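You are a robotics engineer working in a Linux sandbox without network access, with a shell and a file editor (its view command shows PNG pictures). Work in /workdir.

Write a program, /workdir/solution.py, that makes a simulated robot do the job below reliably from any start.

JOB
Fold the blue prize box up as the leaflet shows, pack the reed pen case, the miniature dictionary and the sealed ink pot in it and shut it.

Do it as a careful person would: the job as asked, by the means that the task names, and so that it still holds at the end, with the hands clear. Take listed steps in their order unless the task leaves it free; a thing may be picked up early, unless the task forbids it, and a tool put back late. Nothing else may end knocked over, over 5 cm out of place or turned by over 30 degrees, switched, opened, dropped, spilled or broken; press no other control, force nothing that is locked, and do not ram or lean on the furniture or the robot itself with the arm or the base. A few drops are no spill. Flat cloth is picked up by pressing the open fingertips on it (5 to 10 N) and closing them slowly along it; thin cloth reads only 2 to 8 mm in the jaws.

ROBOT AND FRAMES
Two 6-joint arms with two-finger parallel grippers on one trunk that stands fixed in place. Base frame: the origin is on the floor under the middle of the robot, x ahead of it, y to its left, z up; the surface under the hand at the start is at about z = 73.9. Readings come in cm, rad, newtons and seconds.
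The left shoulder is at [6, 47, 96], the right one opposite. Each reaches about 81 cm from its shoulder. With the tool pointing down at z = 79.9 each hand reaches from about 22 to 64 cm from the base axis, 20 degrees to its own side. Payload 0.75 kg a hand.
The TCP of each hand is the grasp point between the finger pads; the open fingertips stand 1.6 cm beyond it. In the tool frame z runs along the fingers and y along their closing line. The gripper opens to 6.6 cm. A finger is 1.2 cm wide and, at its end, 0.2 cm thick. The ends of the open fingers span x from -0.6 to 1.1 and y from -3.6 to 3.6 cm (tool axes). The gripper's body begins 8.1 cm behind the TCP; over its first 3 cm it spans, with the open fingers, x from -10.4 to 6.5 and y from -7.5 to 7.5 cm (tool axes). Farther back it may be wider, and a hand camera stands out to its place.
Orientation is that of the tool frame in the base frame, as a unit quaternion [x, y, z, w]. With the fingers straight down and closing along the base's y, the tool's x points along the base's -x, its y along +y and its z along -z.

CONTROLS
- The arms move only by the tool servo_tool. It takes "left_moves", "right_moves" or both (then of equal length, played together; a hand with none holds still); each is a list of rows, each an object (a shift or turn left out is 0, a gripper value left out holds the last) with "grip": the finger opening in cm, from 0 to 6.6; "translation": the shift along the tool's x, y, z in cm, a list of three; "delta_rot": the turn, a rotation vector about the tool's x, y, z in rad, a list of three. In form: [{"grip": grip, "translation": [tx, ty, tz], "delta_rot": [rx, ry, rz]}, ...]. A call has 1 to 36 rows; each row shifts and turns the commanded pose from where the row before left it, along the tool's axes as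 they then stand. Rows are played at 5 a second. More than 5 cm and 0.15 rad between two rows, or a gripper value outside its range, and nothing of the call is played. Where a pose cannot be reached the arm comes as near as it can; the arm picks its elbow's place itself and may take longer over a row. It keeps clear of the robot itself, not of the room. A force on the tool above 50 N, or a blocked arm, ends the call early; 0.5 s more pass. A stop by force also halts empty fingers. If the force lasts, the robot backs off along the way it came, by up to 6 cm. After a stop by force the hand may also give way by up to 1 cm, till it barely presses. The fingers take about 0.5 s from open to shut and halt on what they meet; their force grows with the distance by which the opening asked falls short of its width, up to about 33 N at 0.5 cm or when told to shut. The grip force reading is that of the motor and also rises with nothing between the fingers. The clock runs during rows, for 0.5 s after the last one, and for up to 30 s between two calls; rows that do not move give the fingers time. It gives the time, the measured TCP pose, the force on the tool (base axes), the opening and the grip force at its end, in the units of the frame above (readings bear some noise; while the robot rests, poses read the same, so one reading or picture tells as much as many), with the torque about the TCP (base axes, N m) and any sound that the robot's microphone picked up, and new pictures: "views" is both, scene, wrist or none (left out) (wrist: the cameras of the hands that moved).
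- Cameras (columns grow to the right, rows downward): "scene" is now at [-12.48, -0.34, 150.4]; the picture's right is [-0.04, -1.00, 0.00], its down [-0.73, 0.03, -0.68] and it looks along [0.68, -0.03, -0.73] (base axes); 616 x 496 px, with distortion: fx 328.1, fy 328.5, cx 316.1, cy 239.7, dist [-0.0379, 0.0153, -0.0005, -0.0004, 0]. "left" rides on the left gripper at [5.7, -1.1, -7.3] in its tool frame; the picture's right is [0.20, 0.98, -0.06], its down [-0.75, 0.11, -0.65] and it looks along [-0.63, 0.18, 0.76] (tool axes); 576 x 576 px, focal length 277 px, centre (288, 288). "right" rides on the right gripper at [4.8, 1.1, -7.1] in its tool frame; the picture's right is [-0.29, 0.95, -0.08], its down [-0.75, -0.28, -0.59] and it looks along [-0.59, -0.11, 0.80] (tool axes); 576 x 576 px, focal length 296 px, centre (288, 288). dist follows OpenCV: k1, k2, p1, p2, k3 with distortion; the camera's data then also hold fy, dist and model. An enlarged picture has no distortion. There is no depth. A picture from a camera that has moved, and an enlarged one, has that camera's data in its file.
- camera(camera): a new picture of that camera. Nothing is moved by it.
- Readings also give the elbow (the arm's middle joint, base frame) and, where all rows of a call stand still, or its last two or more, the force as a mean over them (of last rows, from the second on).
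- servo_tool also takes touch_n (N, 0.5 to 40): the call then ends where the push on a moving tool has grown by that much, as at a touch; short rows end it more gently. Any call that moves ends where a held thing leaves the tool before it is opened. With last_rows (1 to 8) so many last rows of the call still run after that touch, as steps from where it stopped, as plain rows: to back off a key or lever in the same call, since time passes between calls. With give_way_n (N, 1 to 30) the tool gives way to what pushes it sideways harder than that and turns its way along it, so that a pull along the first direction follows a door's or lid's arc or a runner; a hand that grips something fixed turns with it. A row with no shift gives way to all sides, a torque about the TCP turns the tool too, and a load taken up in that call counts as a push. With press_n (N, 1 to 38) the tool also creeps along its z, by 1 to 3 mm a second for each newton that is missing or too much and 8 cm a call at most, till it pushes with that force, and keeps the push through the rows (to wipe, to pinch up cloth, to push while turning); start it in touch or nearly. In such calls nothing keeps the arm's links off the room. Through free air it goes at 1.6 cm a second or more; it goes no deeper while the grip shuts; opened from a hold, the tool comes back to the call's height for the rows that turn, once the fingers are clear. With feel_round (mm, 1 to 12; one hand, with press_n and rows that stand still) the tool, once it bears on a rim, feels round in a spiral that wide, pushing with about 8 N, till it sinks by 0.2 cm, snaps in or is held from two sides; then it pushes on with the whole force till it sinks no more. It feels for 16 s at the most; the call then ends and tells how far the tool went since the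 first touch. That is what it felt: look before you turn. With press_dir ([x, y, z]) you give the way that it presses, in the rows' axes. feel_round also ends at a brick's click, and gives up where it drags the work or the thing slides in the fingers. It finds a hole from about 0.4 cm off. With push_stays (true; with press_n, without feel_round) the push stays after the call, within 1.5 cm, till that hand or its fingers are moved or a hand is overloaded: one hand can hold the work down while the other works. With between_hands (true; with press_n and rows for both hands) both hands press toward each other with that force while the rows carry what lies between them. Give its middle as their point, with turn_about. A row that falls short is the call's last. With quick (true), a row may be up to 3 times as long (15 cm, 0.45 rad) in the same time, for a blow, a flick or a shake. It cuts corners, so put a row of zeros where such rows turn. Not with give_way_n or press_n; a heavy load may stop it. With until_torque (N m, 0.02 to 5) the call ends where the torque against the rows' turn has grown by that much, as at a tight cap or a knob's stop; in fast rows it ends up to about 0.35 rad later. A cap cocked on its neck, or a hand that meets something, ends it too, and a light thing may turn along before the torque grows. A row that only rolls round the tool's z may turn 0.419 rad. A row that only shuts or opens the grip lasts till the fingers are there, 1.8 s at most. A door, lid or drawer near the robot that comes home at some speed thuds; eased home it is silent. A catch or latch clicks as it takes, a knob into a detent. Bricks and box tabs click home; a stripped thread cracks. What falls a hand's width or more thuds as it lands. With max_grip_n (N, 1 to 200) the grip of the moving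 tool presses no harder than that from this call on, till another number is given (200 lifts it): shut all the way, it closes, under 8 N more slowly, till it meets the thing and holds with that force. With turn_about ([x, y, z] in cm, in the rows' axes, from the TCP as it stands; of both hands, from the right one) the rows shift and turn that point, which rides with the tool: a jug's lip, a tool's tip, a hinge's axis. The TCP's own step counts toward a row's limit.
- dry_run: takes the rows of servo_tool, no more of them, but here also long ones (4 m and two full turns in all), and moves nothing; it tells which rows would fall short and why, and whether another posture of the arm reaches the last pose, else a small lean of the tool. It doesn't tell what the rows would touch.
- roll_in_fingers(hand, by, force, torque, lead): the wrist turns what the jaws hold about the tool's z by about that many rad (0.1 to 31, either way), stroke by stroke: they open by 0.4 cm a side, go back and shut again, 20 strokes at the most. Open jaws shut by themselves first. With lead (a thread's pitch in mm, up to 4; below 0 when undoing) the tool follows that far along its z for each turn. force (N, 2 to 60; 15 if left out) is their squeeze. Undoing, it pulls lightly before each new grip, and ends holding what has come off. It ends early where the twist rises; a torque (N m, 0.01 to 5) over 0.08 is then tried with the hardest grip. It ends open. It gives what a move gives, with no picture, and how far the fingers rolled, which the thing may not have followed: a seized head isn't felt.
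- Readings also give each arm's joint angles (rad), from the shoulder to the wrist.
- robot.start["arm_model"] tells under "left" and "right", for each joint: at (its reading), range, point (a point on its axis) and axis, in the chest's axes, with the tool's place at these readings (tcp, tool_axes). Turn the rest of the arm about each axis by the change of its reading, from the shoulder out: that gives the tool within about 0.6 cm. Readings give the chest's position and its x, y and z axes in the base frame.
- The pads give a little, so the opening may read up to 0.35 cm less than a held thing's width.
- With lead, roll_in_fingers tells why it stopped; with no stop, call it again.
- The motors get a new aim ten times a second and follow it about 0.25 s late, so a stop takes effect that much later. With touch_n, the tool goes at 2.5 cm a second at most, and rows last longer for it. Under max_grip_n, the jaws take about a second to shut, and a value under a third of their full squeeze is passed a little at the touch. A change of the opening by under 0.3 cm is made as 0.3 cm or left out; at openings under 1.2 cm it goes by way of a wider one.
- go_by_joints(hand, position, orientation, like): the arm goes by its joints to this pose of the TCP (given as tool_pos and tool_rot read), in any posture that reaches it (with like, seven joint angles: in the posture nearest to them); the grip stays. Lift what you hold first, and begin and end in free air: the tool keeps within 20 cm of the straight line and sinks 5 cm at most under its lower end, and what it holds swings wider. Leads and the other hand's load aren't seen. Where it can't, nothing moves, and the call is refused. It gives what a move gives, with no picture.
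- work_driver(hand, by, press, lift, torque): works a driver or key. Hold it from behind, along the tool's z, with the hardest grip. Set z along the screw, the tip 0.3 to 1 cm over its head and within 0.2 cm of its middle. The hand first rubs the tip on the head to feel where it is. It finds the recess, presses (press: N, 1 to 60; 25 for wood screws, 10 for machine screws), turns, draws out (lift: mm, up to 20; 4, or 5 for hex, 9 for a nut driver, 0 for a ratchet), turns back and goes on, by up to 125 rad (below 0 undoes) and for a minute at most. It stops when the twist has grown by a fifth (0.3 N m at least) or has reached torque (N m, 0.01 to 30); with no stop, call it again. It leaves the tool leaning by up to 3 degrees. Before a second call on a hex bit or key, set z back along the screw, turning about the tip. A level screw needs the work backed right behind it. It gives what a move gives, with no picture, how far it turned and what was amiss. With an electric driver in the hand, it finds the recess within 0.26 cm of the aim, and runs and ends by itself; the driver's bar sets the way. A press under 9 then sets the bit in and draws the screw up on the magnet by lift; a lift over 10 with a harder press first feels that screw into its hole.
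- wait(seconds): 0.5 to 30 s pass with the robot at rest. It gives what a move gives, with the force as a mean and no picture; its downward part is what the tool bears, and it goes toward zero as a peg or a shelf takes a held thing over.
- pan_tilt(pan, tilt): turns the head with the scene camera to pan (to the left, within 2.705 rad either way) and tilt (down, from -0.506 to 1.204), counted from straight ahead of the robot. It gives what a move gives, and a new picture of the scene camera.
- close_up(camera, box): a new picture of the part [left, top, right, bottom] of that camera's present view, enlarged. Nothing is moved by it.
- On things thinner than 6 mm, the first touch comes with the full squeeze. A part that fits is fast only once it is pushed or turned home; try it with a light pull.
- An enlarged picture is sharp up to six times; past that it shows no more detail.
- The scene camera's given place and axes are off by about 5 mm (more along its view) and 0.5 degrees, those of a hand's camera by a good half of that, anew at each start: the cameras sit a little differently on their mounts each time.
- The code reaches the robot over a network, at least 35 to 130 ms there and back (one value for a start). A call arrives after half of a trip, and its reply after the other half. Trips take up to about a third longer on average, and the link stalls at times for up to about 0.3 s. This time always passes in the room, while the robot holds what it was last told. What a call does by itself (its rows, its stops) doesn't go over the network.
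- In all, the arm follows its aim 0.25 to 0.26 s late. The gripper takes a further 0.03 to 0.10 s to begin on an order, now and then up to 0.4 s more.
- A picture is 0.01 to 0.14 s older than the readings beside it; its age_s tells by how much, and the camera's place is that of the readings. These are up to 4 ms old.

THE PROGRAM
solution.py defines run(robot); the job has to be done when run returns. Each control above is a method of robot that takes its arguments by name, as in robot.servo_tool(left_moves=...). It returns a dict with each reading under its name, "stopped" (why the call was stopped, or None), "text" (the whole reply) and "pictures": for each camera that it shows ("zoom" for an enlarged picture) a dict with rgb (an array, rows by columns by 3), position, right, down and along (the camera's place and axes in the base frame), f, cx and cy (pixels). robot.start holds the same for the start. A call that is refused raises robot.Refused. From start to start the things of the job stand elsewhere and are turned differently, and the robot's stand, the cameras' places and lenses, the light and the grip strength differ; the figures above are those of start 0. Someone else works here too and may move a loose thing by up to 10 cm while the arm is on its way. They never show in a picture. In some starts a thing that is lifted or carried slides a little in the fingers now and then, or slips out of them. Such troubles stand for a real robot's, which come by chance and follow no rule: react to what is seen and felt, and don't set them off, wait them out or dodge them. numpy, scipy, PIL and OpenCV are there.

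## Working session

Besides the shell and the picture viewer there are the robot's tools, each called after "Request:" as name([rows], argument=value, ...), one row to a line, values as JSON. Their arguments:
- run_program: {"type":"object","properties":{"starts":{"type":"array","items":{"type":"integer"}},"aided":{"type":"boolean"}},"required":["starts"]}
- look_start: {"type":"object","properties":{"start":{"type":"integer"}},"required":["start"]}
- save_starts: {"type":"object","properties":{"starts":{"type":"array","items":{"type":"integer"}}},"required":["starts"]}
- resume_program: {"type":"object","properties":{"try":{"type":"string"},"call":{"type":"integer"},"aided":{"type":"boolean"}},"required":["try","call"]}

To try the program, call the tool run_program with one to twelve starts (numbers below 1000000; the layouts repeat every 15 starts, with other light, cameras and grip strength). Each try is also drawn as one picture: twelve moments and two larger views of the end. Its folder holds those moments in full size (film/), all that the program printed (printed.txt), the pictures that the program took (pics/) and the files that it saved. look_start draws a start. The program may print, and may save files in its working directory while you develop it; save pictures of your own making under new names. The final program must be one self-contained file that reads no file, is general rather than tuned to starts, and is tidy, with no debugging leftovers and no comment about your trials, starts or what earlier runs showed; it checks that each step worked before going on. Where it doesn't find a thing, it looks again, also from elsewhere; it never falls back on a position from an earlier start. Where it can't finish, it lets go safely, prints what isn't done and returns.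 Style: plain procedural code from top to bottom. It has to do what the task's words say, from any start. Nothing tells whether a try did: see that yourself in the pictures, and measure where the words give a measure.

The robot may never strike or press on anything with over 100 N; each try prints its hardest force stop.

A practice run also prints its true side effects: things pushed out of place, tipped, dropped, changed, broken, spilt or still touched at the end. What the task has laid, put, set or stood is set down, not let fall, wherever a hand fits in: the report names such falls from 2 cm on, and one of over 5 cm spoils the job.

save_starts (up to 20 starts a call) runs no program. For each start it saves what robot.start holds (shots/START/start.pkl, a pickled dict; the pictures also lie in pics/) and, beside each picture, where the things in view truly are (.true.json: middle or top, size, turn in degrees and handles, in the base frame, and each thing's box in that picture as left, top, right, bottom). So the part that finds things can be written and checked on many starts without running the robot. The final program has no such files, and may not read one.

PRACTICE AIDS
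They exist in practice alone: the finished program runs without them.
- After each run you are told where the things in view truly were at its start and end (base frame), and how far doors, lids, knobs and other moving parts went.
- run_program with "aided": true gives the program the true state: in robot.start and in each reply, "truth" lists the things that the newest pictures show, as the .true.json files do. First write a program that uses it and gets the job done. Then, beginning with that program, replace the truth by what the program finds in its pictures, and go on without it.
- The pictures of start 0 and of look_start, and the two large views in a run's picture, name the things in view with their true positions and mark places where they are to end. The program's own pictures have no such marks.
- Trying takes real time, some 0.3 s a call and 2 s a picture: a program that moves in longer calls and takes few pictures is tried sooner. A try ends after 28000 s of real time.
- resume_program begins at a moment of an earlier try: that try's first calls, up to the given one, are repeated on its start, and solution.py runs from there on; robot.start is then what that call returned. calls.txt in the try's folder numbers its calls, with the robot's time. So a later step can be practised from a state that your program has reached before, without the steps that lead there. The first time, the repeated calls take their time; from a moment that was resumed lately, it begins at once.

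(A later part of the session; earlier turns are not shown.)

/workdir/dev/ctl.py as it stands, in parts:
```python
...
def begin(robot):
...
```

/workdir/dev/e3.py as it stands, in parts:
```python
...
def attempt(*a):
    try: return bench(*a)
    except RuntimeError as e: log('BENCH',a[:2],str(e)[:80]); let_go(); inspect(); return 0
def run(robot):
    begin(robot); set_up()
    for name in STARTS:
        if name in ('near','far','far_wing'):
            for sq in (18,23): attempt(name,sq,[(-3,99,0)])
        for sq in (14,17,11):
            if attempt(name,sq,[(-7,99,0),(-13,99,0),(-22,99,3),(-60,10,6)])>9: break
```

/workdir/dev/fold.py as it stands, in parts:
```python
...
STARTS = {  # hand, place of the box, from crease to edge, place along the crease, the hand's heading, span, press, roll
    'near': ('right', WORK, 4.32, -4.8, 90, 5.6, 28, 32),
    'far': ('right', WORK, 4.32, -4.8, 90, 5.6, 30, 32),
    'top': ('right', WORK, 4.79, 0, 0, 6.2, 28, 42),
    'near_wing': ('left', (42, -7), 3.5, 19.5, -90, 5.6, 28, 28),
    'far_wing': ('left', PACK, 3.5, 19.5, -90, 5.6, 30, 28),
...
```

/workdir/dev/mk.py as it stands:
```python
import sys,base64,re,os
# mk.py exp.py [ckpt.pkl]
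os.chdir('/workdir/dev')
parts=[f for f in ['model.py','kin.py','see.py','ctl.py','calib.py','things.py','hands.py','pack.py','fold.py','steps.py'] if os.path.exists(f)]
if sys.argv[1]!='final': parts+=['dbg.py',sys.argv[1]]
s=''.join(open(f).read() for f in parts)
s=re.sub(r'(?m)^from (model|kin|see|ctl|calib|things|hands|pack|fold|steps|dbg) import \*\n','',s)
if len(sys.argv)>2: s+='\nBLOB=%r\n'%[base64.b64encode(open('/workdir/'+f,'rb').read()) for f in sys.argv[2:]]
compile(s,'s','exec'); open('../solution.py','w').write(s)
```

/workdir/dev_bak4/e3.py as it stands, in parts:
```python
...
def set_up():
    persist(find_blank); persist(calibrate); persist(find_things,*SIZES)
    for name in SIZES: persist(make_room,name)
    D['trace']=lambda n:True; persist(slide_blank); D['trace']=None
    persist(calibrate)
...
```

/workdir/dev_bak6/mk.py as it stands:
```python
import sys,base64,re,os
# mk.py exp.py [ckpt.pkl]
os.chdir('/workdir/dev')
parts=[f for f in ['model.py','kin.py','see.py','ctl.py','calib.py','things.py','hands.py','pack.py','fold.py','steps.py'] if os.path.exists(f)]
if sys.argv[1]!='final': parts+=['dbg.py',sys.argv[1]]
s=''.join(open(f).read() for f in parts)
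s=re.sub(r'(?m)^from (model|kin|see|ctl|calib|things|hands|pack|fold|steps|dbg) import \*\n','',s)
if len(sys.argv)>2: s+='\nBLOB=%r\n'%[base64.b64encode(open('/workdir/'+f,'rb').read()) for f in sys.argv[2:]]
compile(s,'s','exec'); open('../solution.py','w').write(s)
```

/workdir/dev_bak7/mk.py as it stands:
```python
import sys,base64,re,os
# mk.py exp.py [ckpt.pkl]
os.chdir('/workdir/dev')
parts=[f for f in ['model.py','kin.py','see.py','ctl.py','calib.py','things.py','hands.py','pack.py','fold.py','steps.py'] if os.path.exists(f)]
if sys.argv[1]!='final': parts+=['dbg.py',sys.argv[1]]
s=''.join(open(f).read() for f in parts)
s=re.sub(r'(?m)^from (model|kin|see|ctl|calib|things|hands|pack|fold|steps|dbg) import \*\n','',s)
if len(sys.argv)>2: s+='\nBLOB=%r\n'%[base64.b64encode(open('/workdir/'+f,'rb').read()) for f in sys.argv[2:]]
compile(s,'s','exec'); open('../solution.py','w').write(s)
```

Request:
run_program(starts=[74,82,19,35,60], aided=true)

```text
start 74: the program ran to its end; ended at 844 s after 502 calls; force stops 1, the hardest at 50 N; side effects: none; picture: runs/101_start74/film.png
truly, at the start (base frame, cm): blue prize box middle [45.2, 6.4, 73.2], turned 16.0 degrees; reed pen case middle [38.4, 48.3, 74.2], turned -32.0 degrees; blue prize box inside top [45.2, 6.5, 73.4], turned 16.0 degrees; miniature dictionary middle [61.3, -4.9, 74.4], turned -68.0 degrees; sealed ink pot middle [40.0, -21.0, 74.9], turned -70.0 degrees; blue prize box lid middle [40.5, 22.8, 73.2], turned to -0.0 degrees (shut 90.0, open 0.0); blue prize box left lid wing middle [31.0, 20.4, 73.2], turned to 0.0 degrees (shut 90.0, open 0.0); blue prize box back wall middle [42.8, 14.9, 73.2], turned to -0.0 degrees (shut 90.0, open 0.0); blue prize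 box left back ear middle [32.4, 11.8, 73.2], turned to 0.0 degrees (shut 90.0, open 0.0); blue prize box lid flap middle [38.4, 30.4, 73.2], turned to 0.0 degrees (shut 90.0, open 0.0); blue prize box right lid wing middle [49.9, 25.8, 73.2], turned to 0.0 degrees (shut 90.0, open 0.0); blue prize box left side middle [34.8, 3.4, 73.2], turned to 0.0 degrees (shut 90.0, open 0.0); blue prize box right back ear middle [53.2, 17.8, 73.2], turned to 0.0 degrees (shut 90.0, open 0.0); blue prize box left front ear middle [37.3, -5.3, 73.2], turned to -0.0 degrees (shut 90.0, open 0.0); blue prize box right side middle [55.6, 9.3, 73.2], turned to 0.0 degrees (shut 90.0, open 0.0); blue prize box front wall middle [47.6, -2.1, 73.2], turned to -0.0 degrees (shut 90.0, open 0.0)
truly, at the end (base frame, cm): blue prize box middle [38.4, -8.6, 73.3], turned 4.0 degrees; reed pen case middle [38.4, 48.3, 74.2], turned -32.0 degrees; blue prize box inside top [38.4, -8.4, 73.4], turned 4.0 degrees; miniature dictionary middle [51.2, -35.7, 74.4], turned -91.0 degrees; sealed ink pot middle [41.5, -37.3, 74.9], turned -90.0 degrees; blue prize box inner wall middle [39.4, -22.2, 73.6], turned to 12.1 degrees (shut 90.0, open 0.0); blue prize box lid flap middle [36.7, 16.3, 73.7], turned to 16.1 degrees (shut 90.0, open 0.0); blue prize box wall top middle [39.2, -19.8, 73.3], turned to -1.4 degrees (shut 90.0, open 0.0); blue prize box front wall middle [39.1, -17.4, 73.3], turned to -0.5 degrees (shut 90.0, open 0.0); blue prize box left front ear middle [28.3, -18.3, 73.7], turned to -0.0 degrees (shut 90.0, open 0.0); blue prize box lid middle [37.2, 8.5, 73.2], turned to 0.0 degrees (shut 90.0, open 0.0); blue prize box left lid wing middle [27.4, 8.1, 73.3], turned to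 0.1 degrees (shut 90.0, open 0.0); blue prize box right front ear middle [49.7, -16.8, 74.1], turned to 0.0 degrees (shut 90.0, open 0.0); blue prize box left side middle [27.7, -9.3, 73.7], turned to 10.6 degrees (shut 90.0, open 0.0); blue prize box right lid wing middle [46.9, 9.5, 73.8], turned to 19.8 degrees (shut 90.0, open 0.0); blue prize box right side middle [49.1, -7.8, 74.0], turned to 20.9 degrees (shut 90.0, open 0.0)
truly, parts that move: blue prize box lid turns from 90 (shut) to 0 (open) degrees: -0 at the start, -0 to 0.1 on the way, 0 at the end; blue prize box left lid wing turns from 90 (shut) to 0 (open) degrees: 0 at the start, 0 to 3.1 on the way, 0.1 at the end; blue prize box back wall turns from 90 (shut) to 0 (open) degrees: -0 at the start, -0 to 0.2 on the way, 0.2 at the end; blue prize box left back ear turns from 90 (shut) to 0 (open) degrees: 0 at the start, 0 to 0 on the way, 0 at the end; blue prize box lid flap turns from 90 (shut) to 0 (open) degrees: 0 at the start, 0 to 40.5 on the way, 16.1 at the end; blue prize box right lid wing turns from 90 (shut) to 0 (open) degrees: 0 at the start, 0 to 40.7 on the way, 19.8 at the end; blue prize box left side turns from 90 (shut) to 0 (open) degrees: 0 at the start, 0 to 30.9 on the way, 10.6 at the end; blue prize box right back ear turns from 90 (shut) to 0 (open) degrees: 0 at the start, 0 to 0.1 on the way, 0.1 at the end

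start 82: the program ran to its end; ended at 598 s after 373 calls; force stops 0; side effects: none; picture: runs/101_start82/film.png
truly, at the start (base frame, cm): blue prize box middle [44.2, -18.8, 75.0], turned 4.0 degrees; reed pen case middle [47.4, 19.0, 75.9], turned 10.0 degrees; blue prize box inside top [44.2, -18.6, 75.1], turned 4.0 degrees; miniature dictionary middle [53.6, -39.7, 76.2], turned -66.0 degrees; sealed ink pot middle [45.1, -41.8, 76.5], turned -88.0 degrees; blue prize box left lid wing middle [33.3, -2.0, 75.0], turned to 0.0 degrees (shut 90.0, open 0.0); blue prize box left back ear middle [32.9, -10.7, 75.0], turned to 0.0 degrees (shut 90.0, open 0.0); blue prize box lid middle [43.1, -1.7, 75.0], turned to -0.0 degrees (shut 90.0, open 0.0); blue prize box lid flap middle [42.6, 6.2, 75.0], turned to 0.0 degrees (shut 90.0, open 0.0); blue prize box back wall middle [43.6, -9.9, 75.0], turned to -0.0 degrees (shut 90.0, open 0.0); blue prize box left side middle [33.4, -19.5, 75.0], turned to 0.0 degrees (shut 90.0, open 0.0); blue prize box right lid wing middle [52.9, -0.8, 75.0], turned to 0.0 degrees (shut 90.0, open 0.0); blue prize box inner wall middle [45.1, -32.5, 75.0], turned to 0.0 degrees (shut 90.0, open 0.0); blue prize box right back ear middle [54.4, -9.3, 75.0], turned to 0.0 degrees (shut 90.0, open 0.0); blue prize box wall top middle [45.0, -30.0, 75.0], turned to -0.0 degrees (shut 90.0, open 0.0); blue prize box left front ear middle [34.0, -28.5, 75.0], turned to -0.0 degrees (shut 90.0, open 0.0)
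truly, at the end (base frame, cm): blue prize box middle [39.0, -7.4, 75.0], turned 2.0 degrees; reed pen case middle [47.1, 31.2, 75.9], turned 1.0 degrees; blue prize box inside top [39.0, -7.2, 75.2], turned 2.0 degrees; miniature dictionary middle [53.6, -39.7, 76.2], turned -66.0 degrees; sealed ink pot middle [45.1, -41.8, 76.5], turned -88.0 degrees; blue prize box inner wall middle [39.5, -21.1, 75.5], turned to 15.9 degrees (shut 90.0, open 0.0); blue prize box lid flap middle [38.1, 17.5, 75.6], turned to 18.7 degrees (shut 90.0, open 0.0); blue prize box wall top middle [39.4, -18.7, 75.0], turned to -1.4 degrees (shut 90.0, open 0.0); blue prize box front wall middle [39.3, -16.2, 75.0], turned to -0.6 degrees (shut 90.0, open 0.0); blue prize box left front ear middle [28.6, -16.8, 75.4], turned to 0.0 degrees (shut 90.0, open 0.0); blue prize box lid middle [38.4, 9.7, 75.0], turned to 0.0 degrees (shut 90.0, open 0.0); blue prize box left lid wing middle [28.7, 9.6, 75.5], turned to 18.9 degrees (shut 90.0, open 0.0); blue prize box right front ear middle [50.1, -16.0, 75.6], turned to 0.0 degrees (shut 90.0, open 0.0); blue prize box right lid wing middle [48.1, 10.3, 75.5], turned to 19.6 degrees (shut 90.0, open 0.0); blue prize box left side middle [28.2, -7.8, 75.4], turned to 9.4 degrees (shut 90.0, open 0.0); blue prize box back wall middle [38.7, 1.4, 75.0], turned to 0.2 degrees (shut 90.0, open 0.0)
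truly, parts that move: blue prize box left lid wing turns from 90 (shut) to 0 (open) degrees: 0 at the start, 0 to 45 on the way, 18.9 at the end; blue prize box left back ear turns from 90 (shut) to 0 (open) degrees: 0 at the start, 0 to 0 on the way, 0 at the end; blue prize box lid turns from 90 (shut) to 0 (open) degrees: -0 at the start, -0 to 0.1 on the way, 0 at the end; blue prize box lid flap turns from 90 (shut) to 0 (open) degrees: 0 at the start, 0 to 43.6 on the way, 18.7 at the end; blue prize box back wall turns from 90 (shut) to 0 (open) degrees: -0 at the start, -0 to 0.2 on the way, 0.2 at the end; blue prize box left side turns from 90 (shut) to 0 (open) degrees: 0 at the start, 0 to 29.3 on the way, 9.4 at the end; blue prize box right lid wing turns from 90 (shut) to 0 (open) degrees: 0 at the start, 0 to 42.5 on the way, 19.6 at the end; blue prize box inner wall turns from 90 (shut) to 0 (open) degrees: 0 at the start, 0 to 49.9 on the way, 15.9 at the end

start 19: the program ran to its end; ended at 585 s after 370 calls; force stops 0; side effects: none; picture: runs/101_start19/film.png
truly, at the start (base frame, cm): blue prize box middle [43.6, -11.6, 74.1], turned 26.0 degrees; reed pen case middle [57.6, 34.8, 75.0], turned 16.0 degrees; blue prize box inside top [43.5, -11.5, 74.2], turned 26.0 degrees; miniature dictionary middle [52.2, -32.3, 75.3], turned -94.0 degrees; sealed ink pot middle [42.1, -37.6, 75.4], turned -116.0 degrees; blue prize box inner wall middle [49.6, -24.0, 74.1], turned to 0.0 degrees (shut 90.0, open 0.0); blue prize box wall top middle [48.5, -21.8, 74.1], turned to -0.0 degrees (shut 90.0, open 0.0); blue prize box left front ear middle [37.8, -24.5, 74.1], turned to -0.0 degrees (shut 90.0, open 0.0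); blue prize box front wall middle [47.4, -19.6, 74.1], turned to -0.0 degrees (shut 90.0, open 0.0); blue prize box left side middle [33.9, -16.4, 74.1], turned to 0.0 degrees (shut 90.0, open 0.0); blue prize box left lid wing middle [27.2, -0.2, 74.1], turned to 0.0 degrees (shut 90.0, open 0.0); blue prize box right front ear middle [57.3, -15.1, 74.1], turned to -0.0 degrees (shut 90.0, open 0.0); blue prize box lid middle [36.2, 3.8, 74.1], turned to -0.0 degrees (shut 90.0, open 0.0); blue prize box lid flap middle [32.7, 10.8, 74.1], turned to 0.0 degrees (shut 90.0, open 0.0); blue prize box left back ear middle [30.1, -8.5, 74.1], turned to 0.0 degrees (shut 90.0, open 0.0); blue prize box back wall middle [39.8, -3.7, 74.1], turned to -0.0 degrees (shut 90.0, open 0.0)
truly, at the end (base frame, cm): blue prize box middle [38.7, -8.0, 74.1], turned 0.0 degrees; reed pen case middle [57.6, 34.8, 75.0], turned 16.0 degrees; blue prize box inside top [38.7, -7.9, 74.2], turned 0.0 degrees; miniature dictionary middle [52.3, -36.7, 75.3], turned -90.0 degrees; sealed ink pot middle [42.1, -37.6, 75.4], turned -116.0 degrees; blue prize box inner wall middle [38.8, -21.7, 74.6], turned to 15.6 degrees (shut 90.0, open 0.0); blue prize box lid flap middle [38.5, 16.9, 74.6], turned to 17.4 degrees (shut 90.0, open 0.0); blue prize box wall top middle [38.8, -19.4, 74.1], turned to -1.4 degrees (shut 90.0, open 0.0); blue prize box front wall middle [38.8, -16.9, 74.1], turned to -0.6 degrees (shut 90.0, open 0.0); blue prize box left front ear middle [28.1, -17.1, 74.8], turned to 0.0 degrees (shut 90.0, open 0.0); blue prize box left lid wing middle [28.9, 9.3, 74.7], turned to 22.3 degrees (shut 90.0, open 0.0); blue prize box lid middle [38.6, 9.1, 74.1], turned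 to 0.0 degrees (shut 90.0, open 0.0); blue prize box right front ear middle [49.5, -17.0, 74.7], turned to 0.0 degrees (shut 90.0, open 0.0); blue prize box right lid wing middle [48.3, 9.4, 74.6], turned to 17.9 degrees (shut 90.0, open 0.0); blue prize box left side middle [28.0, -8.1, 74.7], turned to 17.6 degrees (shut 90.0, open 0.0); blue prize box right side middle [49.4, -8.0, 74.6], turned to 14.9 degrees (shut 90.0, open 0.0)
truly, parts that move: blue prize box inner wall turns from 90 (shut) to 0 (open) degrees: 0 at the start, 0 to 49.5 on the way, 15.6 at the end; blue prize box wall top turns from 90 (shut) to 0 (open) degrees: -0 at the start, -1.4 to 14.7 on the way, -1.4 at the end; blue prize box left front ear turns from 90 (shut) to 0 (open) degrees: -0 at the start, -0 to -0 on the way, 0 at the end; blue prize box front wall turns from 90 (shut) to 0 (open) degrees: -0 at the start, -0.7 to 0.1 on the way, -0.6 at the end; blue prize box left side turns from 90 (shut) to 0 (open) degrees: 0 at the start, 0 to 41.9 on the way, 17.6 at the end; blue prize box left lid wing turns from 90 (shut) to 0 (open) degrees: 0 at the start, 0 to 50.5 on the way, 22.3 at the end; blue prize box right front ear turns from 90 (shut) to 0 (open) degrees: -0 at the start, -0 to -0 on the way, 0 at the end; blue prize box lid turns from 90 (shut) to 0 (open) degrees: -0 at the start, -0 to 0.1 on the way, 0 at the end

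start 35: the program ran to its end; ended at 518 s after 327 calls; force stops 0; side effects: none; picture: runs/101_start35/film.png
truly, at the start (base frame, cm): blue prize box middle [46.7, -11.1, 74.7], turned 5.0 degrees; reed pen case middle [50.6, 27.3, 75.7], turned -39.0 degrees; blue prize box inside top [46.7, -10.9, 74.9], turned 5.0 degrees; miniature dictionary middle [51.7, -36.5, 75.8], turned -123.0 degrees; sealed ink pot middle [39.5, -40.1, 76.2], turned -124.0 degrees; blue prize box left lid wing middle [35.3, 5.4, 74.7], turned to 0.0 degrees (shut 90.0, open 0.0); blue prize box left back ear middle [35.1, -3.3, 74.7], turned to 0.0 degrees (shut 90.0, open 0.0); blue prize box lid middle [45.1, 6.0, 74.7], turned to -0.0 degrees (shut 90.0, open 0.0); blue prize box back wall middle [45.9, -2.3, 74.7], turned to -0.0 degrees (shut 90.0, open 0.0); blue prize box left side middle [35.9, -12.1, 74.7], turned to 0.0 degrees (shut 90.0, open 0.0); blue prize box lid flap middle [44.4, 13.8, 74.7], turned to 0.0 degrees (shut 90.0, open 0.0); blue prize box inner wall middle [47.9, -24.8, 74.7], turned to 0.0 degrees (shut 90.0, open 0.0); blue prize box left front ear middle [36.7, -21.1, 74.7], turned to -0.0 degrees (shut 90.0, open 0.0); blue prize box wall top middle [47.7, -22.3, 74.7], turned to -0.0 degrees (shut 90.0, open 0.0); blue prize box front wall middle [47.5, -19.9, 74.7], turned to -0.0 degrees (shut 90.0, open 0.0); blue prize box right lid wing middle [54.8, 7.1, 74.7], turned to 0.0 degrees (shut 90.0, open 0.0)
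truly, at the end (base frame, cm): blue prize box middle [38.6, -5.7, 74.8], turned 3.0 degrees; reed pen case middle [50.6, 27.3, 75.7], turned -39.0 degrees; blue prize box inside top [38.6, -5.6, 74.9], turned 3.0 degrees; miniature dictionary middle [51.7, -36.5, 75.8], turned -123.0 degrees; sealed ink pot middle [39.5, -40.1, 76.2], turned -124.0 degrees; blue prize box lid flap middle [37.3, 19.1, 75.4], turned to 21.8 degrees (shut 90.0, open 0.0); blue prize box inner wall middle [39.3, -19.4, 75.3], turned to 17.7 degrees (shut 90.0, open 0.0); blue prize box wall top middle [39.2, -17.0, 74.7], turned to -1.4 degrees (shut 90.0, open 0.0); blue prize box front wall middle [39.1, -14.6, 74.8], turned to -0.5 degrees (shut 90.0, open 0.0); blue prize box lid middle [37.7, 11.4, 74.7], turned to 0.0 degrees (shut 90.0, open 0.0); blue prize box left front ear middle [28.4, -15.3, 75.5], turned to 0.0 degrees (shut 90.0, open 0.0); blue prize box left lid wing middle [28.0, 11.1, 75.3], turned to 21.8 degrees (shut 90.0, open 0.0); blue prize box right lid wing middle [47.4, 12.1, 75.2], turned to 16.5 degrees (shut 90.0, open 0.0); blue prize box right front ear middle [49.8, -14.2, 75.2], turned to 0.0 degrees (shut 90.0, open 0.0); blue prize box back wall middle [38.1, 3.1, 74.7], turned to 0.2 degrees (shut 90.0, open 0.0); blue prize box left side middle [27.9, -6.3, 75.5], turned to 19.3 degrees (shut 90.0, open 0.0)
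truly, parts that move: blue prize box left lid wing turns from 90 (shut) to 0 (open) degrees: 0 at the start, 0 to 49.6 on the way, 21.8 at the end; blue prize box left back ear turns from 90 (shut) to 0 (open) degrees: 0 at the start, 0 to 0 on the way, 0 at the end; blue prize box lid turns from 90 (shut) to 0 (open) degrees: -0 at the start, -0 to 0.1 on the way, 0 at the end; blue prize box back wall turns from 90 (shut) to 0 (open) degrees: -0 at the start, -0 to 0.2 on the way, 0.2 at the end; blue prize box left side turns from 90 (shut) to 0 (open) degrees: 0 at the start, 0 to 45.7 on the way, 19.3 at the end; blue prize box lid flap turns from 90 (shut) to 0 (open) degrees: 0 at the start, 0 to 49.6 on the way, 21.8 at the end; blue prize box inner wall turns from 90 (shut) to 0 (open) degrees: 0 at the start, 0 to 54.9 on the way, 17.7 at the end; blue prize box left front ear turns from 90 (shut) to 0 (open) degrees: -0 at the start, -0 to -0 on the way, 0 at the end

start 60: the program ran to its end; ended at 595 s after 369 calls; force stops 0; side effects: none; picture: runs/101_start60/film.png
truly, at the start (base frame, cm): blue prize box middle [42.5, -12.3, 74.0], turned 2.0 degrees; reed pen case middle [42.8, 24.4, 75.0], turned -2.0 degrees; blue prize box inside top [42.5, -12.2, 74.2], turned 2.0 degrees; miniature dictionary middle [56.5, -37.8, 75.1], turned -62.0 degrees; sealed ink pot middle [36.2, -35.0, 75.5], turned -133.0 degrees; blue prize box left lid wing middle [32.1, 4.7, 74.0], turned to 0.0 degrees (shut 90.0, open 0.0); blue prize box inner wall middle [43.0, -26.1, 74.0], turned to 0.0 degrees (shut 90.0, open 0.0); blue prize box left back ear middle [31.4, -3.9, 74.0], turned to 0.0 degrees (shut 90.0, open 0.0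); blue prize box wall top middle [42.9, -23.6, 74.0], turned to -0.0 degrees (shut 90.0, open 0.0); blue prize box front wall middle [42.8, -21.2, 74.0], turned to -0.0 degrees (shut 90.0, open 0.0); blue prize box left front ear middle [32.0, -21.7, 74.0], turned to -0.0 degrees (shut 90.0, open 0.0); blue prize box lid middle [41.9, 4.8, 74.0], turned to -0.0 degrees (shut 90.0, open 0.0); blue prize box back wall middle [42.2, -3.5, 74.0], turned to -0.0 degrees (shut 90.0, open 0.0); blue prize box lid flap middle [41.7, 12.6, 74.0], turned to 0.0 degrees (shut 90.0, open 0.0); blue prize box left side middle [31.7, -12.7, 74.0], turned to 0.0 degrees (shut 90.0, open 0.0); blue prize box right front ear middle [53.6, -21.0, 74.0], turned to -0.0 degrees (shut 90.0, open 0.0)
truly, at the end (base frame, cm): blue prize box middle [38.3, -6.7, 74.0], turned 5.0 degrees; reed pen case middle [43.2, 30.3, 75.0], turned -1.0 degrees; blue prize box inside top [38.3, -6.6, 74.2], turned 5.0 degrees; miniature dictionary middle [56.5, -37.8, 75.1], turned -62.0 degrees; sealed ink pot middle [40.6, -38.0, 75.5], turned -180.0 degrees; blue prize box lid flap middle [36.2, 18.0, 74.6], turned to 21.5 degrees (shut 90.0, open 0.0); blue prize box inner wall middle [39.5, -20.4, 74.6], turned to 18.1 degrees (shut 90.0, open 0.0); blue prize box wall top middle [39.3, -18.0, 74.0], turned to -1.4 degrees (shut 90.0, open 0.0); blue prize box left front ear middle [28.4, -16.7, 74.7], turned to 0.0 degrees (shut 90.0, open 0.0); blue prize box front wall middle [39.0, -15.5, 74.0], turned to -0.5 degrees (shut 90.0, open 0.0); blue prize box lid middle [36.8, 10.3, 74.0], turned to 0.0 degrees (shut 90.0, open 0.0); blue prize box left lid wing middle [27.2, 9.8, 74.6], turned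 to 22.9 degrees (shut 90.0, open 0.0); blue prize box right lid wing middle [46.5, 11.4, 74.5], turned to 16.1 degrees (shut 90.0, open 0.0); blue prize box right front ear middle [49.7, -14.8, 74.7], turned to 0.2 degrees (shut 90.0, open 0.0); blue prize box back wall middle [37.5, 2.1, 74.0], turned to 0.2 degrees (shut 90.0, open 0.0); blue prize box left side middle [27.6, -7.7, 74.7], turned to 17.5 degrees (shut 90.0, open 0.0)
truly, parts that move: blue prize box left lid wing turns from 90 (shut) to 0 (open) degrees: 0 at the start, 0 to 51.6 on the way, 22.9 at the end; blue prize box inner wall turns from 90 (shut) to 0 (open) degrees: 0 at the start, 0 to 58 on the way, 18.1 at the end; blue prize box left back ear turns from 90 (shut) to 0 (open) degrees: 0 at the start, 0 to 0.1 on the way, 0.1 at the end; blue prize box wall top turns from 90 (shut) to 0 (open) degrees: -0 at the start, -1.4 to 14.3 on the way, -1.4 at the end; blue prize box front wall turns from 90 (shut) to 0 (open) degrees: -0 at the start, -0.7 to 0.2 on the way, -0.5 at the end; blue prize box left front ear turns from 90 (shut) to 0 (open) degrees: -0 at the start, -0 to -0 on the way, 0 at the end; blue prize box lid turns from 90 (shut) to 0 (open) degrees: -0 at the start, -0 to 0.1 on the way, 0 at the end; blue prize box back wall turns from 90 (shut) to 0 (open) degrees: -0 at the start, -0 to 0.2 on the way, 0.2 at the end
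```

```bash
cd /workdir && for r in runs/101_*; do echo $r; grep BENCH $r/log.txt | cut -c7-150; done
```

```text
runs/101_start19
near 18 t4 w5.58 5.46/16 | 9/5.42/15 | rest 0 moved 0.5
near 23 t4 w5.62 5.23/16 | 9/5.15/19 | rest 0 moved 1.0
near 14 t4 w5.66 5.46/13 | 14/5.38/14 21/5.34/13 32/5.23/12 42/4.80/8 | rest 42 moved 1.8
far 18 t3 w5.54 5.46/16 | 7/5.42/16 | rest 7 moved 0.6
far 23 t3 w5.50 5.30/21 | 7/5.30/20 | rest 7 moved 0.4
far 14 t3 w5.54 5.46/12 | 12/5.42/12 20/5.34/12 32/5.23/14 15/4.25/0 POP | rest 15 moved 0.5
top 14 t2 w6.16 5.97/13 | 12/5.89/14 20/5.85/12 32/5.73/12 58/5.07/8 | rest 21 moved 2.3
near_wing 14 t4 w5.66 5.54/13 | 18/5.46/13 27/5.38/12 41/5.19/12 50/4.99/9 | rest 22 moved 1.5
far_wing 18 t3 w5.58 5.34/16 | 9/5.30/16 | rest 0 moved 0.1
far_wing 23 t3 w5.50 5.34/21 | 8/5.30/20 | rest 0 moved 0.4
far_wing 14 t3 w5.54 5.19/13 | 14/5.15/12 24/5.07/13 37/4.88/12 37/3.90/5 POP | rest 18 moved 1.0
flap 14 t2 w5.62 5.38/12 | 15/5.30/12 24/5.23/12 36/4.84/12 40/4.13/6 POP | rest 17 moved 2.1
runs/101_start35
near 18 t4 w5.66 5.54/18 | 9/5.50/18 | rest 0 moved 0.6
near 23 t4 w5.62 5.50/19 | 9/5.50/18 | rest 0 moved 0.3
near 14 t4 w5.62 5.54/12 | 14/5.46/14 22/5.38/12 33/5.26/12 46/5.11/8 | rest 19 moved 0.8
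far 18 t2 w5.54 5.42/16 | 6/5.42/18 | rest 6 moved 0.2
far 23 t3 w5.50 5.38/21 | 8/5.34/19 | rest 8 moved 0.1
far 14 t3 w5.50 5.42/15 | 12/5.38/13 20/5.34/11 32/5.23/12 10/3.16/0 POP | rest 10 moved 0.3
top 14 t3 w6.16 5.62/16 | 13/5.54/14 21/5.50/13 32/5.38/14 60/4.91/8 POP | rest 25 moved 0.5
near_wing 14 t4 w5.66 5.46/15 | 17/5.38/13 26/5.26/14 40/5.07/13 50/4.91/8 | rest 22 moved 0.5
far_wing 18 t2 w5.54 5.30/17 | 7/5.30/17 | rest 0 moved 0.1
far_wing 23 t2 w5.50 5.34/20 | 8/5.34/20 | rest 0 moved 0.2
far_wing 14 t3 w5.50 5.26/11 | 15/5.23/14 25/5.15/16 35/4.41/11 40/4.10/8 POP | rest 16 moved 0.3
flap 14 t3 w5.54 5.42/15 | 16/5.34/12 26/5.26/14 39/5.07/12 50/4.91/8 | rest 22 moved 0.4
runs/101_start60
near 18 t4 w5.60 5.47/18 | 9/5.42/18 | rest 0 moved 0.3
near 23 t4 w5.66 4.82/23 | 9/4.80/23 | rest 0 moved 0.7
near 14 t3 w5.57 5.26/13 | 12/5.20/14 20/5.16/13 30/5.06/12 43/4.92/9 | rest 18 moved 0.5
far 18 t3 w5.50 5.42/16 | 8/5.40/16 | rest 8 moved 0.1
far 23 t3 w5.57 5.40/23 | 7/5.38/23 | rest 7 moved 0.6
far 14 t3 w5.47 5.40/13 | 12/5.35/13 20/5.29/14 32/5.18/13 17/3.04/0 POP | rest 17 moved 0.2
top 14 t3 w6.22 5.62/12 | 13/5.56/14 20/5.51/12 32/5.41/13 61/4.90/7 POP | rest 27 moved 0.0
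near_wing 14 t4 w5.66 5.54/13 | 18/5.47/13 27/5.38/13 41/5.16/13 52/4.96/9 | rest 23 moved 0.1
far_wing 18 t3 w5.56 5.45/17 | 9/5.42/16 | rest 0 moved 0.1
far_wing 23 t3 w5.54 5.48/23 | 9/5.45/23 | rest 1 moved 0.5
far_wing 14 t3 w5.57 5.51/12 | 16/5.42/12 26/5.34/12 35/4.34/9 POP | rest 16 moved 0.3
flap 14 t3 w5.54 5.35/13 | 17/5.28/14 26/5.18/14 40/5.00/14 49/4.82/8 | rest 22 moved 0.2
runs/101_start74
near 18 t3 w5.54 5.37/16 | 8/5.35/16 | rest 0 moved 0.9
near 23 t3 w5.54 5.40/20 | 8/5.37/19 | rest 1 moved 0.7
near 14 t3 w5.54 5.37/13 | 13/5.32/12 21/5.27/13 31/5.16/12 11/3.13/0 POP | rest 11 moved 0.7
far 18 t3 w5.51 5.35/17 | 7/5.32/16 | rest 7 moved 0.8
far 23 t2 w5.56 5.45/20 | 8/5.43/19 | rest 8 moved 0.7
far 14 t2 w5.59 5.48/14 | 12/5.43/12 20/5.37/12 5/2.89/0 POP | rest 5 moved 0.1
('far', 17) stopped in row 3 (right hand): the force on the tool passed its limit at 50 N (t
far 11 t3 w5.54 5.37/10 | 25/5.29/11 33/5.21/10 45/5.02/11 46/3.97/9 POP | rest 46 moved 1.1
top 14 t3 w6.16 6.02/14 | 13/5.97/13 21/5.91/13 32/5.78/14 16/3.81/0 POP | rest 16 moved 1.8
near_wing 14 t2 w5.62 5.43/13 | 0/3.21/0 POP | rest 0 moved 0.4
near_wing 17 t2 w5.59 5.43/16 | 0/4.78/0 0/2.89/0 POP | rest 0 moved 0.4
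near_wing 11 t3 w5.54 5.43/11 | 0/3.70/1 POP | rest 0 moved 0.4
far_wing 18 t3 w5.54 5.48/15 | 9/5.43/16 | rest 0 moved 0.6
far_wing 23 t3 w5.56 5.40/21 | 8/5.37/20 | rest 0 moved 0.3
far_wing 14 t2 w5.51 5.43/14 | 0/4.91/0 0/2.97/0 POP | rest 0 moved 0.1
far_wing 17 t2 w5.54 5.48/15 | 14/5.40/16 3/2.92/0 POP | rest 3 moved 0.1
far_wing 11 t2 w5.51 5.40/11 | 16/5.35/9 26/5.27/9 41/5.05/10 20/3.19/0 POP | rest 20 moved 0.6
flap 14 t3 w5.51 5.45/12 | 16/5.37/12 25/5.29/13 38/5.10/12 40/4.19/6 POP | rest 16 moved 2.7
runs/101_start82
near 18 t2 w5.55 5.25/16 | 6/5.22/16 | rest 0 moved 0.2
near 23 t2 w5.59 5.44/19 | 7/5.40/19 | rest 0 moved 0.8
near 14 t2 w5.59 5.48/12 | 12/5.44/13 19/5.37/11 29/5.25/11 9/3.18/0 POP | rest 9 moved 1.1
far 18 t3 w5.55 5.44/16 | 7/5.40/16 | rest 7 moved 0.4
far 23 t2 w5.59 5.44/19 | 6/5.40/19 | rest 6 moved 0.7
far 14 t3 w5.44 5.22/12 | 12/5.18/12 20/5.11/12 31/5.03/13 35/4.00/4 POP | rest 35 moved 0.9
top 14 t2 w6.22 6.03/13 | 12/5.96/12 20/5.92/13 31/5.77/12 59/5.14/8 | rest 21 moved 1.8
near_wing 14 t2 w5.59 5.40/12 | 14/5.37/13 23/5.29/12 36/5.11/13 45/4.96/8 | rest 19 moved 1.6
far_wing 18 t3 w5.55 5.48/16 | 9/5.44/16 | rest 0 moved 0.2
far_wing 23 t2 w5.59 5.44/19 | 8/5.40/19 | rest 0 moved 0.1
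far_wing 14 t3 w5.62 5.55/13 | 15/5.48/12 24/5.40/13 40/5.18/12 42/4.44/6 | rest 20 moved 0.9
flap 14 t2 w5.62 5.44/12 | 15/5.37/12 24/5.29/13 37/5.07/12 43/4.55/7 | rest 19 moved 1.7
```

```bash
cd /workdir && python3 - <<'E'
s=open('dev/e3.py').read()
s=s[:s.index('def run(')]+'''def run(robot):
    begin(robot)
    if 'BLOB' not in globals(): set_up()
    for name in STARTS:
        for sq in (21,26,17):
            if attempt(name,sq,[(-5,99,0),(-13,99,0),(-20,99,0),(-25,99,2)])>9: break
'''
open('dev/e3.py','w').write(s)
E
python3 dev/mk.py e3.py runs/098_start74/ck_08* runs/098_start82/ck_08*
```

```text
(no output)
```

Request:
resume_program(try="098_start74", call=112, aided=true)

```text
start 74: the program ran to its end; ended at 704 s after 321 calls; force stops 0; side effects: none; picture: runs/102_start74/film.png
truly, at the start (base frame, cm): blue prize box middle [45.2, 6.4, 73.2], turned 16.0 degrees; reed pen case middle [38.4, 48.3, 74.2], turned -32.0 degrees; blue prize box inside top [45.2, 6.5, 73.4], turned 16.0 degrees; miniature dictionary middle [61.3, -4.9, 74.4], turned -68.0 degrees; sealed ink pot middle [40.0, -21.0, 74.9], turned -70.0 degrees; blue prize box lid middle [40.5, 22.8, 73.2], turned to -0.0 degrees (shut 90.0, open 0.0); blue prize box left lid wing middle [31.0, 20.4, 73.2], turned to 0.0 degrees (shut 90.0, open 0.0); blue prize box back wall middle [42.8, 14.9, 73.2], turned to -0.0 degrees (shut 90.0, open 0.0); blue prize box left back ear middle [32.4, 11.8, 73.2], turned to 0.0 degrees (shut 90.0, open 0.0); blue prize box lid flap middle [38.4, 30.4, 73.2], turned to 0.0 degrees (shut 90.0, open 0.0); blue prize box right lid wing middle [49.9, 25.8, 73.2], turned to 0.0 degrees (shut 90.0, open 0.0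); blue prize box left side middle [34.8, 3.4, 73.2], turned to 0.0 degrees (shut 90.0, open 0.0); blue prize box right back ear middle [53.2, 17.8, 73.2], turned to 0.0 degrees (shut 90.0, open 0.0); blue prize box left front ear middle [37.3, -5.3, 73.2], turned to -0.0 degrees (shut 90.0, open 0.0); blue prize box right side middle [55.6, 9.3, 73.2], turned to 0.0 degrees (shut 90.0, open 0.0); blue prize box front wall middle [47.6, -2.1, 73.2], turned to -0.0 degrees (shut 90.0, open 0.0)
truly, at the end (base frame, cm): blue prize box middle [40.3, -9.9, 73.3], turned 0.0 degrees; reed pen case middle [38.4, 48.3, 74.2], turned -32.0 degrees; blue prize box inside top [40.3, -9.7, 73.4], turned 0.0 degrees; miniature dictionary middle [51.0, -35.9, 74.4], turned -90.0 degrees; sealed ink pot middle [41.4, -37.2, 74.9], turned -90.0 degrees; blue prize box inner wall middle [40.2, -23.7, 73.3], turned to 2.9 degrees (shut 90.0, open 0.0); blue prize box lid flap middle [40.4, 15.0, 73.7], turned to 13.6 degrees (shut 90.0, open 0.0); blue prize box wall top middle [40.2, -21.2, 73.3], turned to -1.4 degrees (shut 90.0, open 0.0); blue prize box front wall middle [40.2, -18.7, 73.3], turned to -0.5 degrees (shut 90.0, open 0.0); blue prize box left front ear middle [29.5, -18.9, 73.7], turned to -0.0 degrees (shut 90.0, open 0.0); blue prize box lid middle [40.4, 7.2, 73.2], turned to 0.0 degrees (shut 90.0, open 0.0); blue prize box left lid wing middle [30.6, 7.5, 73.7], turned to 14.7 degrees (shut 90.0, open 0.0); blue prize box right front ear middle [51.0, -19.0, 73.6], turned to 0.0 degrees (shut 90.0, open 0.0); blue prize box left side middle [29.5, -9.9, 73.7], turned to 11.2 degrees (shut 90.0, open 0.0); blue prize box right lid wing middle [50.2, 7.4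, 73.5], turned to 10.3 degrees (shut 90.0, open 0.0); blue prize box right side middle [51.1, -10.0, 73.6], turned to 7.5 degrees (shut 90.0, open 0.0)
truly, parts that move: blue prize box lid turns from 90 (shut) to 0 (open) degrees: -0 at the start, -0.1 to 0.2 on the way, 0 at the end; blue prize box left lid wing turns from 90 (shut) to 0 (open) degrees: 0 at the start, 0 to 32.3 on the way, 14.7 at the end; blue prize box back wall turns from 90 (shut) to 0 (open) degrees: -0 at the start, -0 to 0.2 on the way, 0.2 at the end; blue prize box left back ear turns from 90 (shut) to 0 (open) degrees: 0 at the start, 0 to 0 on the way, 0 at the end; blue prize box lid flap turns from 90 (shut) to 0 (open) degrees: 0 at the start, 0 to 28.4 on the way, 13.6 at the end; blue prize box right lid wing turns from 90 (shut) to 0 (open) degrees: 0 at the start, 0 to 23.8 on the way, 10.3 at the end; blue prize box left side turns from 90 (shut) to 0 (open) degrees: 0 at the start, 0 to 33.4 on the way, 11.2 at the end; blue prize box right back ear turns from 90 (shut) to 0 (open) degrees: 0 at the start, 0 to 0 on the way, 0 at the end
```

Request:
resume_program(try="098_start82", call=91, aided=true)

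```text
start 82: the program ran to its end; ended at 621 s after 308 calls; force stops 2, the hardest at 50 N; side effects: none; picture: runs/103_start82/film.png
truly, at the start (base frame, cm): blue prize box middle [44.2, -18.8, 75.0], turned 4.0 degrees; reed pen case middle [47.4, 19.0, 75.9], turned 10.0 degrees; blue prize box inside top [44.2, -18.6, 75.1], turned 4.0 degrees; miniature dictionary middle [53.6, -39.7, 76.2], turned -66.0 degrees; sealed ink pot middle [45.1, -41.8, 76.5], turned -88.0 degrees; blue prize box left lid wing middle [33.3, -2.0, 75.0], turned to 0.0 degrees (shut 90.0, open 0.0); blue prize box left back ear middle [32.9, -10.7, 75.0], turned to 0.0 degrees (shut 90.0, open 0.0); blue prize box lid middle [43.1, -1.7, 75.0], turned to -0.0 degrees (shut 90.0, open 0.0); blue prize box lid flap middle [42.6, 6.2, 75.0], turned to 0.0 degrees (shut 90.0, open 0.0); blue prize box back wall middle [43.6, -9.9, 75.0], turned to -0.0 degrees (shut 90.0, open 0.0); blue prize box left side middle [33.4, -19.5, 75.0], turned to 0.0 degrees (shut 90.0, open 0.0); blue prize box right lid wing middle [52.9, -0.8, 75.0], turned to 0.0 degrees (shut 90.0, open 0.0); blue prize box inner wall middle [45.1, -32.5, 75.0], turned to 0.0 degrees (shut 90.0, open 0.0); blue prize box right back ear middle [54.4, -9.3, 75.0], turned to 0.0 degrees (shut 90.0, open 0.0); blue prize box wall top middle [45.0, -30.0, 75.0], turned to -0.0 degrees (shut 90.0, open 0.0); blue prize box left front ear middle [34.0, -28.5, 75.0], turned to -0.0 degrees (shut 90.0, open 0.0)
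truly, at the end (base frame, cm): blue prize box middle [39.2, -6.4, 75.0], turned 3.0 degrees; reed pen case middle [47.0, 31.1, 75.9], turned 1.0 degrees; blue prize box inside top [39.2, -6.2, 75.2], turned 3.0 degrees; sealed ink pot middle [45.1, -41.8, 76.5], turned -88.0 degrees; blue prize box lid flap middle [38.0, 18.5, 75.3], turned to 9.2 degrees (shut 90.0, open 0.0); blue prize box inner wall middle [39.9, -20.1, 75.1], turned to 4.5 degrees (shut 90.0, open 0.0); blue prize box wall top middle [39.8, -17.7, 75.0], turned to -1.4 degrees (shut 90.0, open 0.0); blue prize box front wall middle [39.6, -15.2, 75.0], turned to -0.6 degrees (shut 90.0, open 0.0); blue prize box left front ear middle [28.9, -15.9, 75.5], turned to -0.0 degrees (shut 90.0, open 0.0); blue prize box lid middle [38.4, 10.7, 75.0], turned to 0.0 degrees (shut 90.0, open 0.0); blue prize box left lid wing middle [28.6, 10.5, 75.3], turned to 11.0 degrees (shut 90.0, open 0.0); blue prize box right front ear middle [50.4, -14.9, 75.6], turned to 0.0 degrees (shut 90.0, open 0.0); blue prize box right lid wing middle [48.1, 11.5, 75.4], turned to 13.2 degrees (shut 90.0, open 0.0); blue prize box left side middle [28.5, -6.9, 75.5], turned to 11.7 degrees (shut 90.0, open 0.0); blue prize box back wall middle [38.8, 2.4, 75.0], turned to 0.2 degrees (shut 90.0, open 0.0); blue prize box left back ear middle [28.1, 1.8, 75.4], turned to -0.0 degrees (shut 90.0, open 0.0)
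truly, parts that move: blue prize box left lid wing turns from 90 (shut) to 0 (open) degrees: 0 at the start, 0 to 24.3 on the way, 11 at the end; blue prize box left back ear turns from 90 (shut) to 0 (open) degrees: 0 at the start, 0 to 0 on the way, -0 at the end; blue prize box lid turns from 90 (shut) to 0 (open) degrees: -0 at the start, -0 to 0.3 on the way, 0 at the end; blue prize box lid flap turns from 90 (shut) to 0 (open) degrees: 0 at the start, 0 to 23.5 on the way, 9.2 at the end; blue prize box back wall turns from 90 (shut) to 0 (open) degrees: -0 at the start, -0 to 0.2 on the way, 0.2 at the end; blue prize box left side turns from 90 (shut) to 0 (open) degrees: 0 at the start, 0 to 33.9 on the way, 11.7 at the end; blue prize box right lid wing turns from 90 (shut) to 0 (open) degrees: 0 at the start, 0 to 30.1 on the way, 13.2 at the end; blue prize box inner wall turns from 90 (shut) to 0 (open) degrees: 0 at the start, -0.2 to 21.4 on the way, 4.5 at the end
```

```bash
cd /workdir && for r in $(ls runs | tail -2); do echo $r; grep BENCH runs/$r/log.txt | cut -c7-150; done
```

```text
102_start74
near 21 t3 w5.59 5.37/20 | 10/5.35/18 19/5.27/16 6/2.89/0 POP | rest 6 moved 0.7
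near 26 t3 w5.59 4.02/28 | 15/4.02/28 POP | rest 6 moved 0.6
near 17 t2 w5.59 5.40/16 | 16/5.37/15 26/5.29/15 33/5.21/14 29/3.94/16 POP | rest 11 moved 2.0
far 21 t3 w5.51 5.40/18 | 9/5.37/18 19/5.32/15 6/2.89/0 POP | rest 6 moved 0.5
far 26 t3 w5.51 4.02/28 | 14/4.02/27 POP | rest 14 moved 1.0
top 21 t2 w6.21 6.05/18 | 10/6.02/18 20/5.94/16 0/2.94/0 POP | rest 0 moved 0.6
top 26 t2 w6.16 3.32/10 | 5/3.32/10 POP | rest 0 moved 1.5
top 17 t2 w6.16 5.97/16 | 9/5.94/16 19/5.86/16 28/5.78/16 4/2.86/0 POP | rest 4 moved 0.7
near_wing 21 t3 w5.51 5.35/19 | 12/5.32/18 5/2.97/0 POP | rest 5 moved 0.2
near_wing 26 t2 w5.56 3.59/17 | 14/3.59/16 POP | rest 6 moved 0.7
near_wing 17 t2 w5.59 5.43/17 | 17/5.37/15 29/5.24/16 32/3.94/8 POP | rest 15 moved 2.2
far_wing 21 t3 w5.48 5.37/19 | 12/5.32/17 24/5.24/22 10/3.08/0 POP | rest 10 moved 0.1
flap 21 t2 w5.59 5.08/20 | 10/5.05/18 22/4.94/16 5/2.83/0 POP | rest 5 moved 0.9
flap 26 t3 w5.54 3.62/17 | 15/3.62/16 POP | rest 5 moved 1.3
flap 17 t2 w5.62 5.43/16 | 16/5.40/14 28/5.24/16 26/3.27/7 POP | rest 14 moved 2.0
103_start82
near 21 t4 w5.70 5.14/18 | 10/5.14/18 19/5.07/18 6/2.89/0 POP | rest 6 moved 1.1
near 26 t2 w5.59 5.14/21 | 16/5.11/19 18/4.07/24 POP | rest 7 moved 1.4
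('near', 17) stopped in row 2 (right hand): the force on the tool passed its limit at 50 N (t
far 21 t2 w5.59 5.37/19 | 8/5.37/18 18/5.29/19 27/5.22/19 8/3.11/0 POP | rest 8 moved 0.6
('far', 26) stopped in row 3 (right hand): the force on the tool passed its limit at 50 N (t
far 17 t3 w5.59 5.37/16 | 19/5.33/16 29/5.25/15 32/4.25/15 POP | rest 32 moved 1.4
top 21 t2 w6.14 5.85/19 | 9/5.81/19 19/5.74/19 0/3.15/0 POP | rest 0 moved 0.7
top 26 t3 w6.18 5.66/22 | 10/5.62/20 1/3.00/0 POP | rest 1 moved 0.7
top 17 t3 w6.18 5.88/15 | 11/5.85/14 21/5.81/15 29/5.74/16 33/4.88/10 POP | rest 6 moved 2.1
near_wing 21 t3 w5.55 5.44/18 | 12/5.37/17 24/5.25/19 11/3.03/0 POP | rest 11 moved 0.8
far_wing 21 t2 w5.62 5.37/19 | 11/5.33/18 24/5.22/20 30/4.37/11 POP | rest 13 moved 0.9
flap 21 t3 w5.51 5.14/20 | 13/5.11/18 24/5.00/18 9/2.96/0 POP | rest 9 moved 0.8
```

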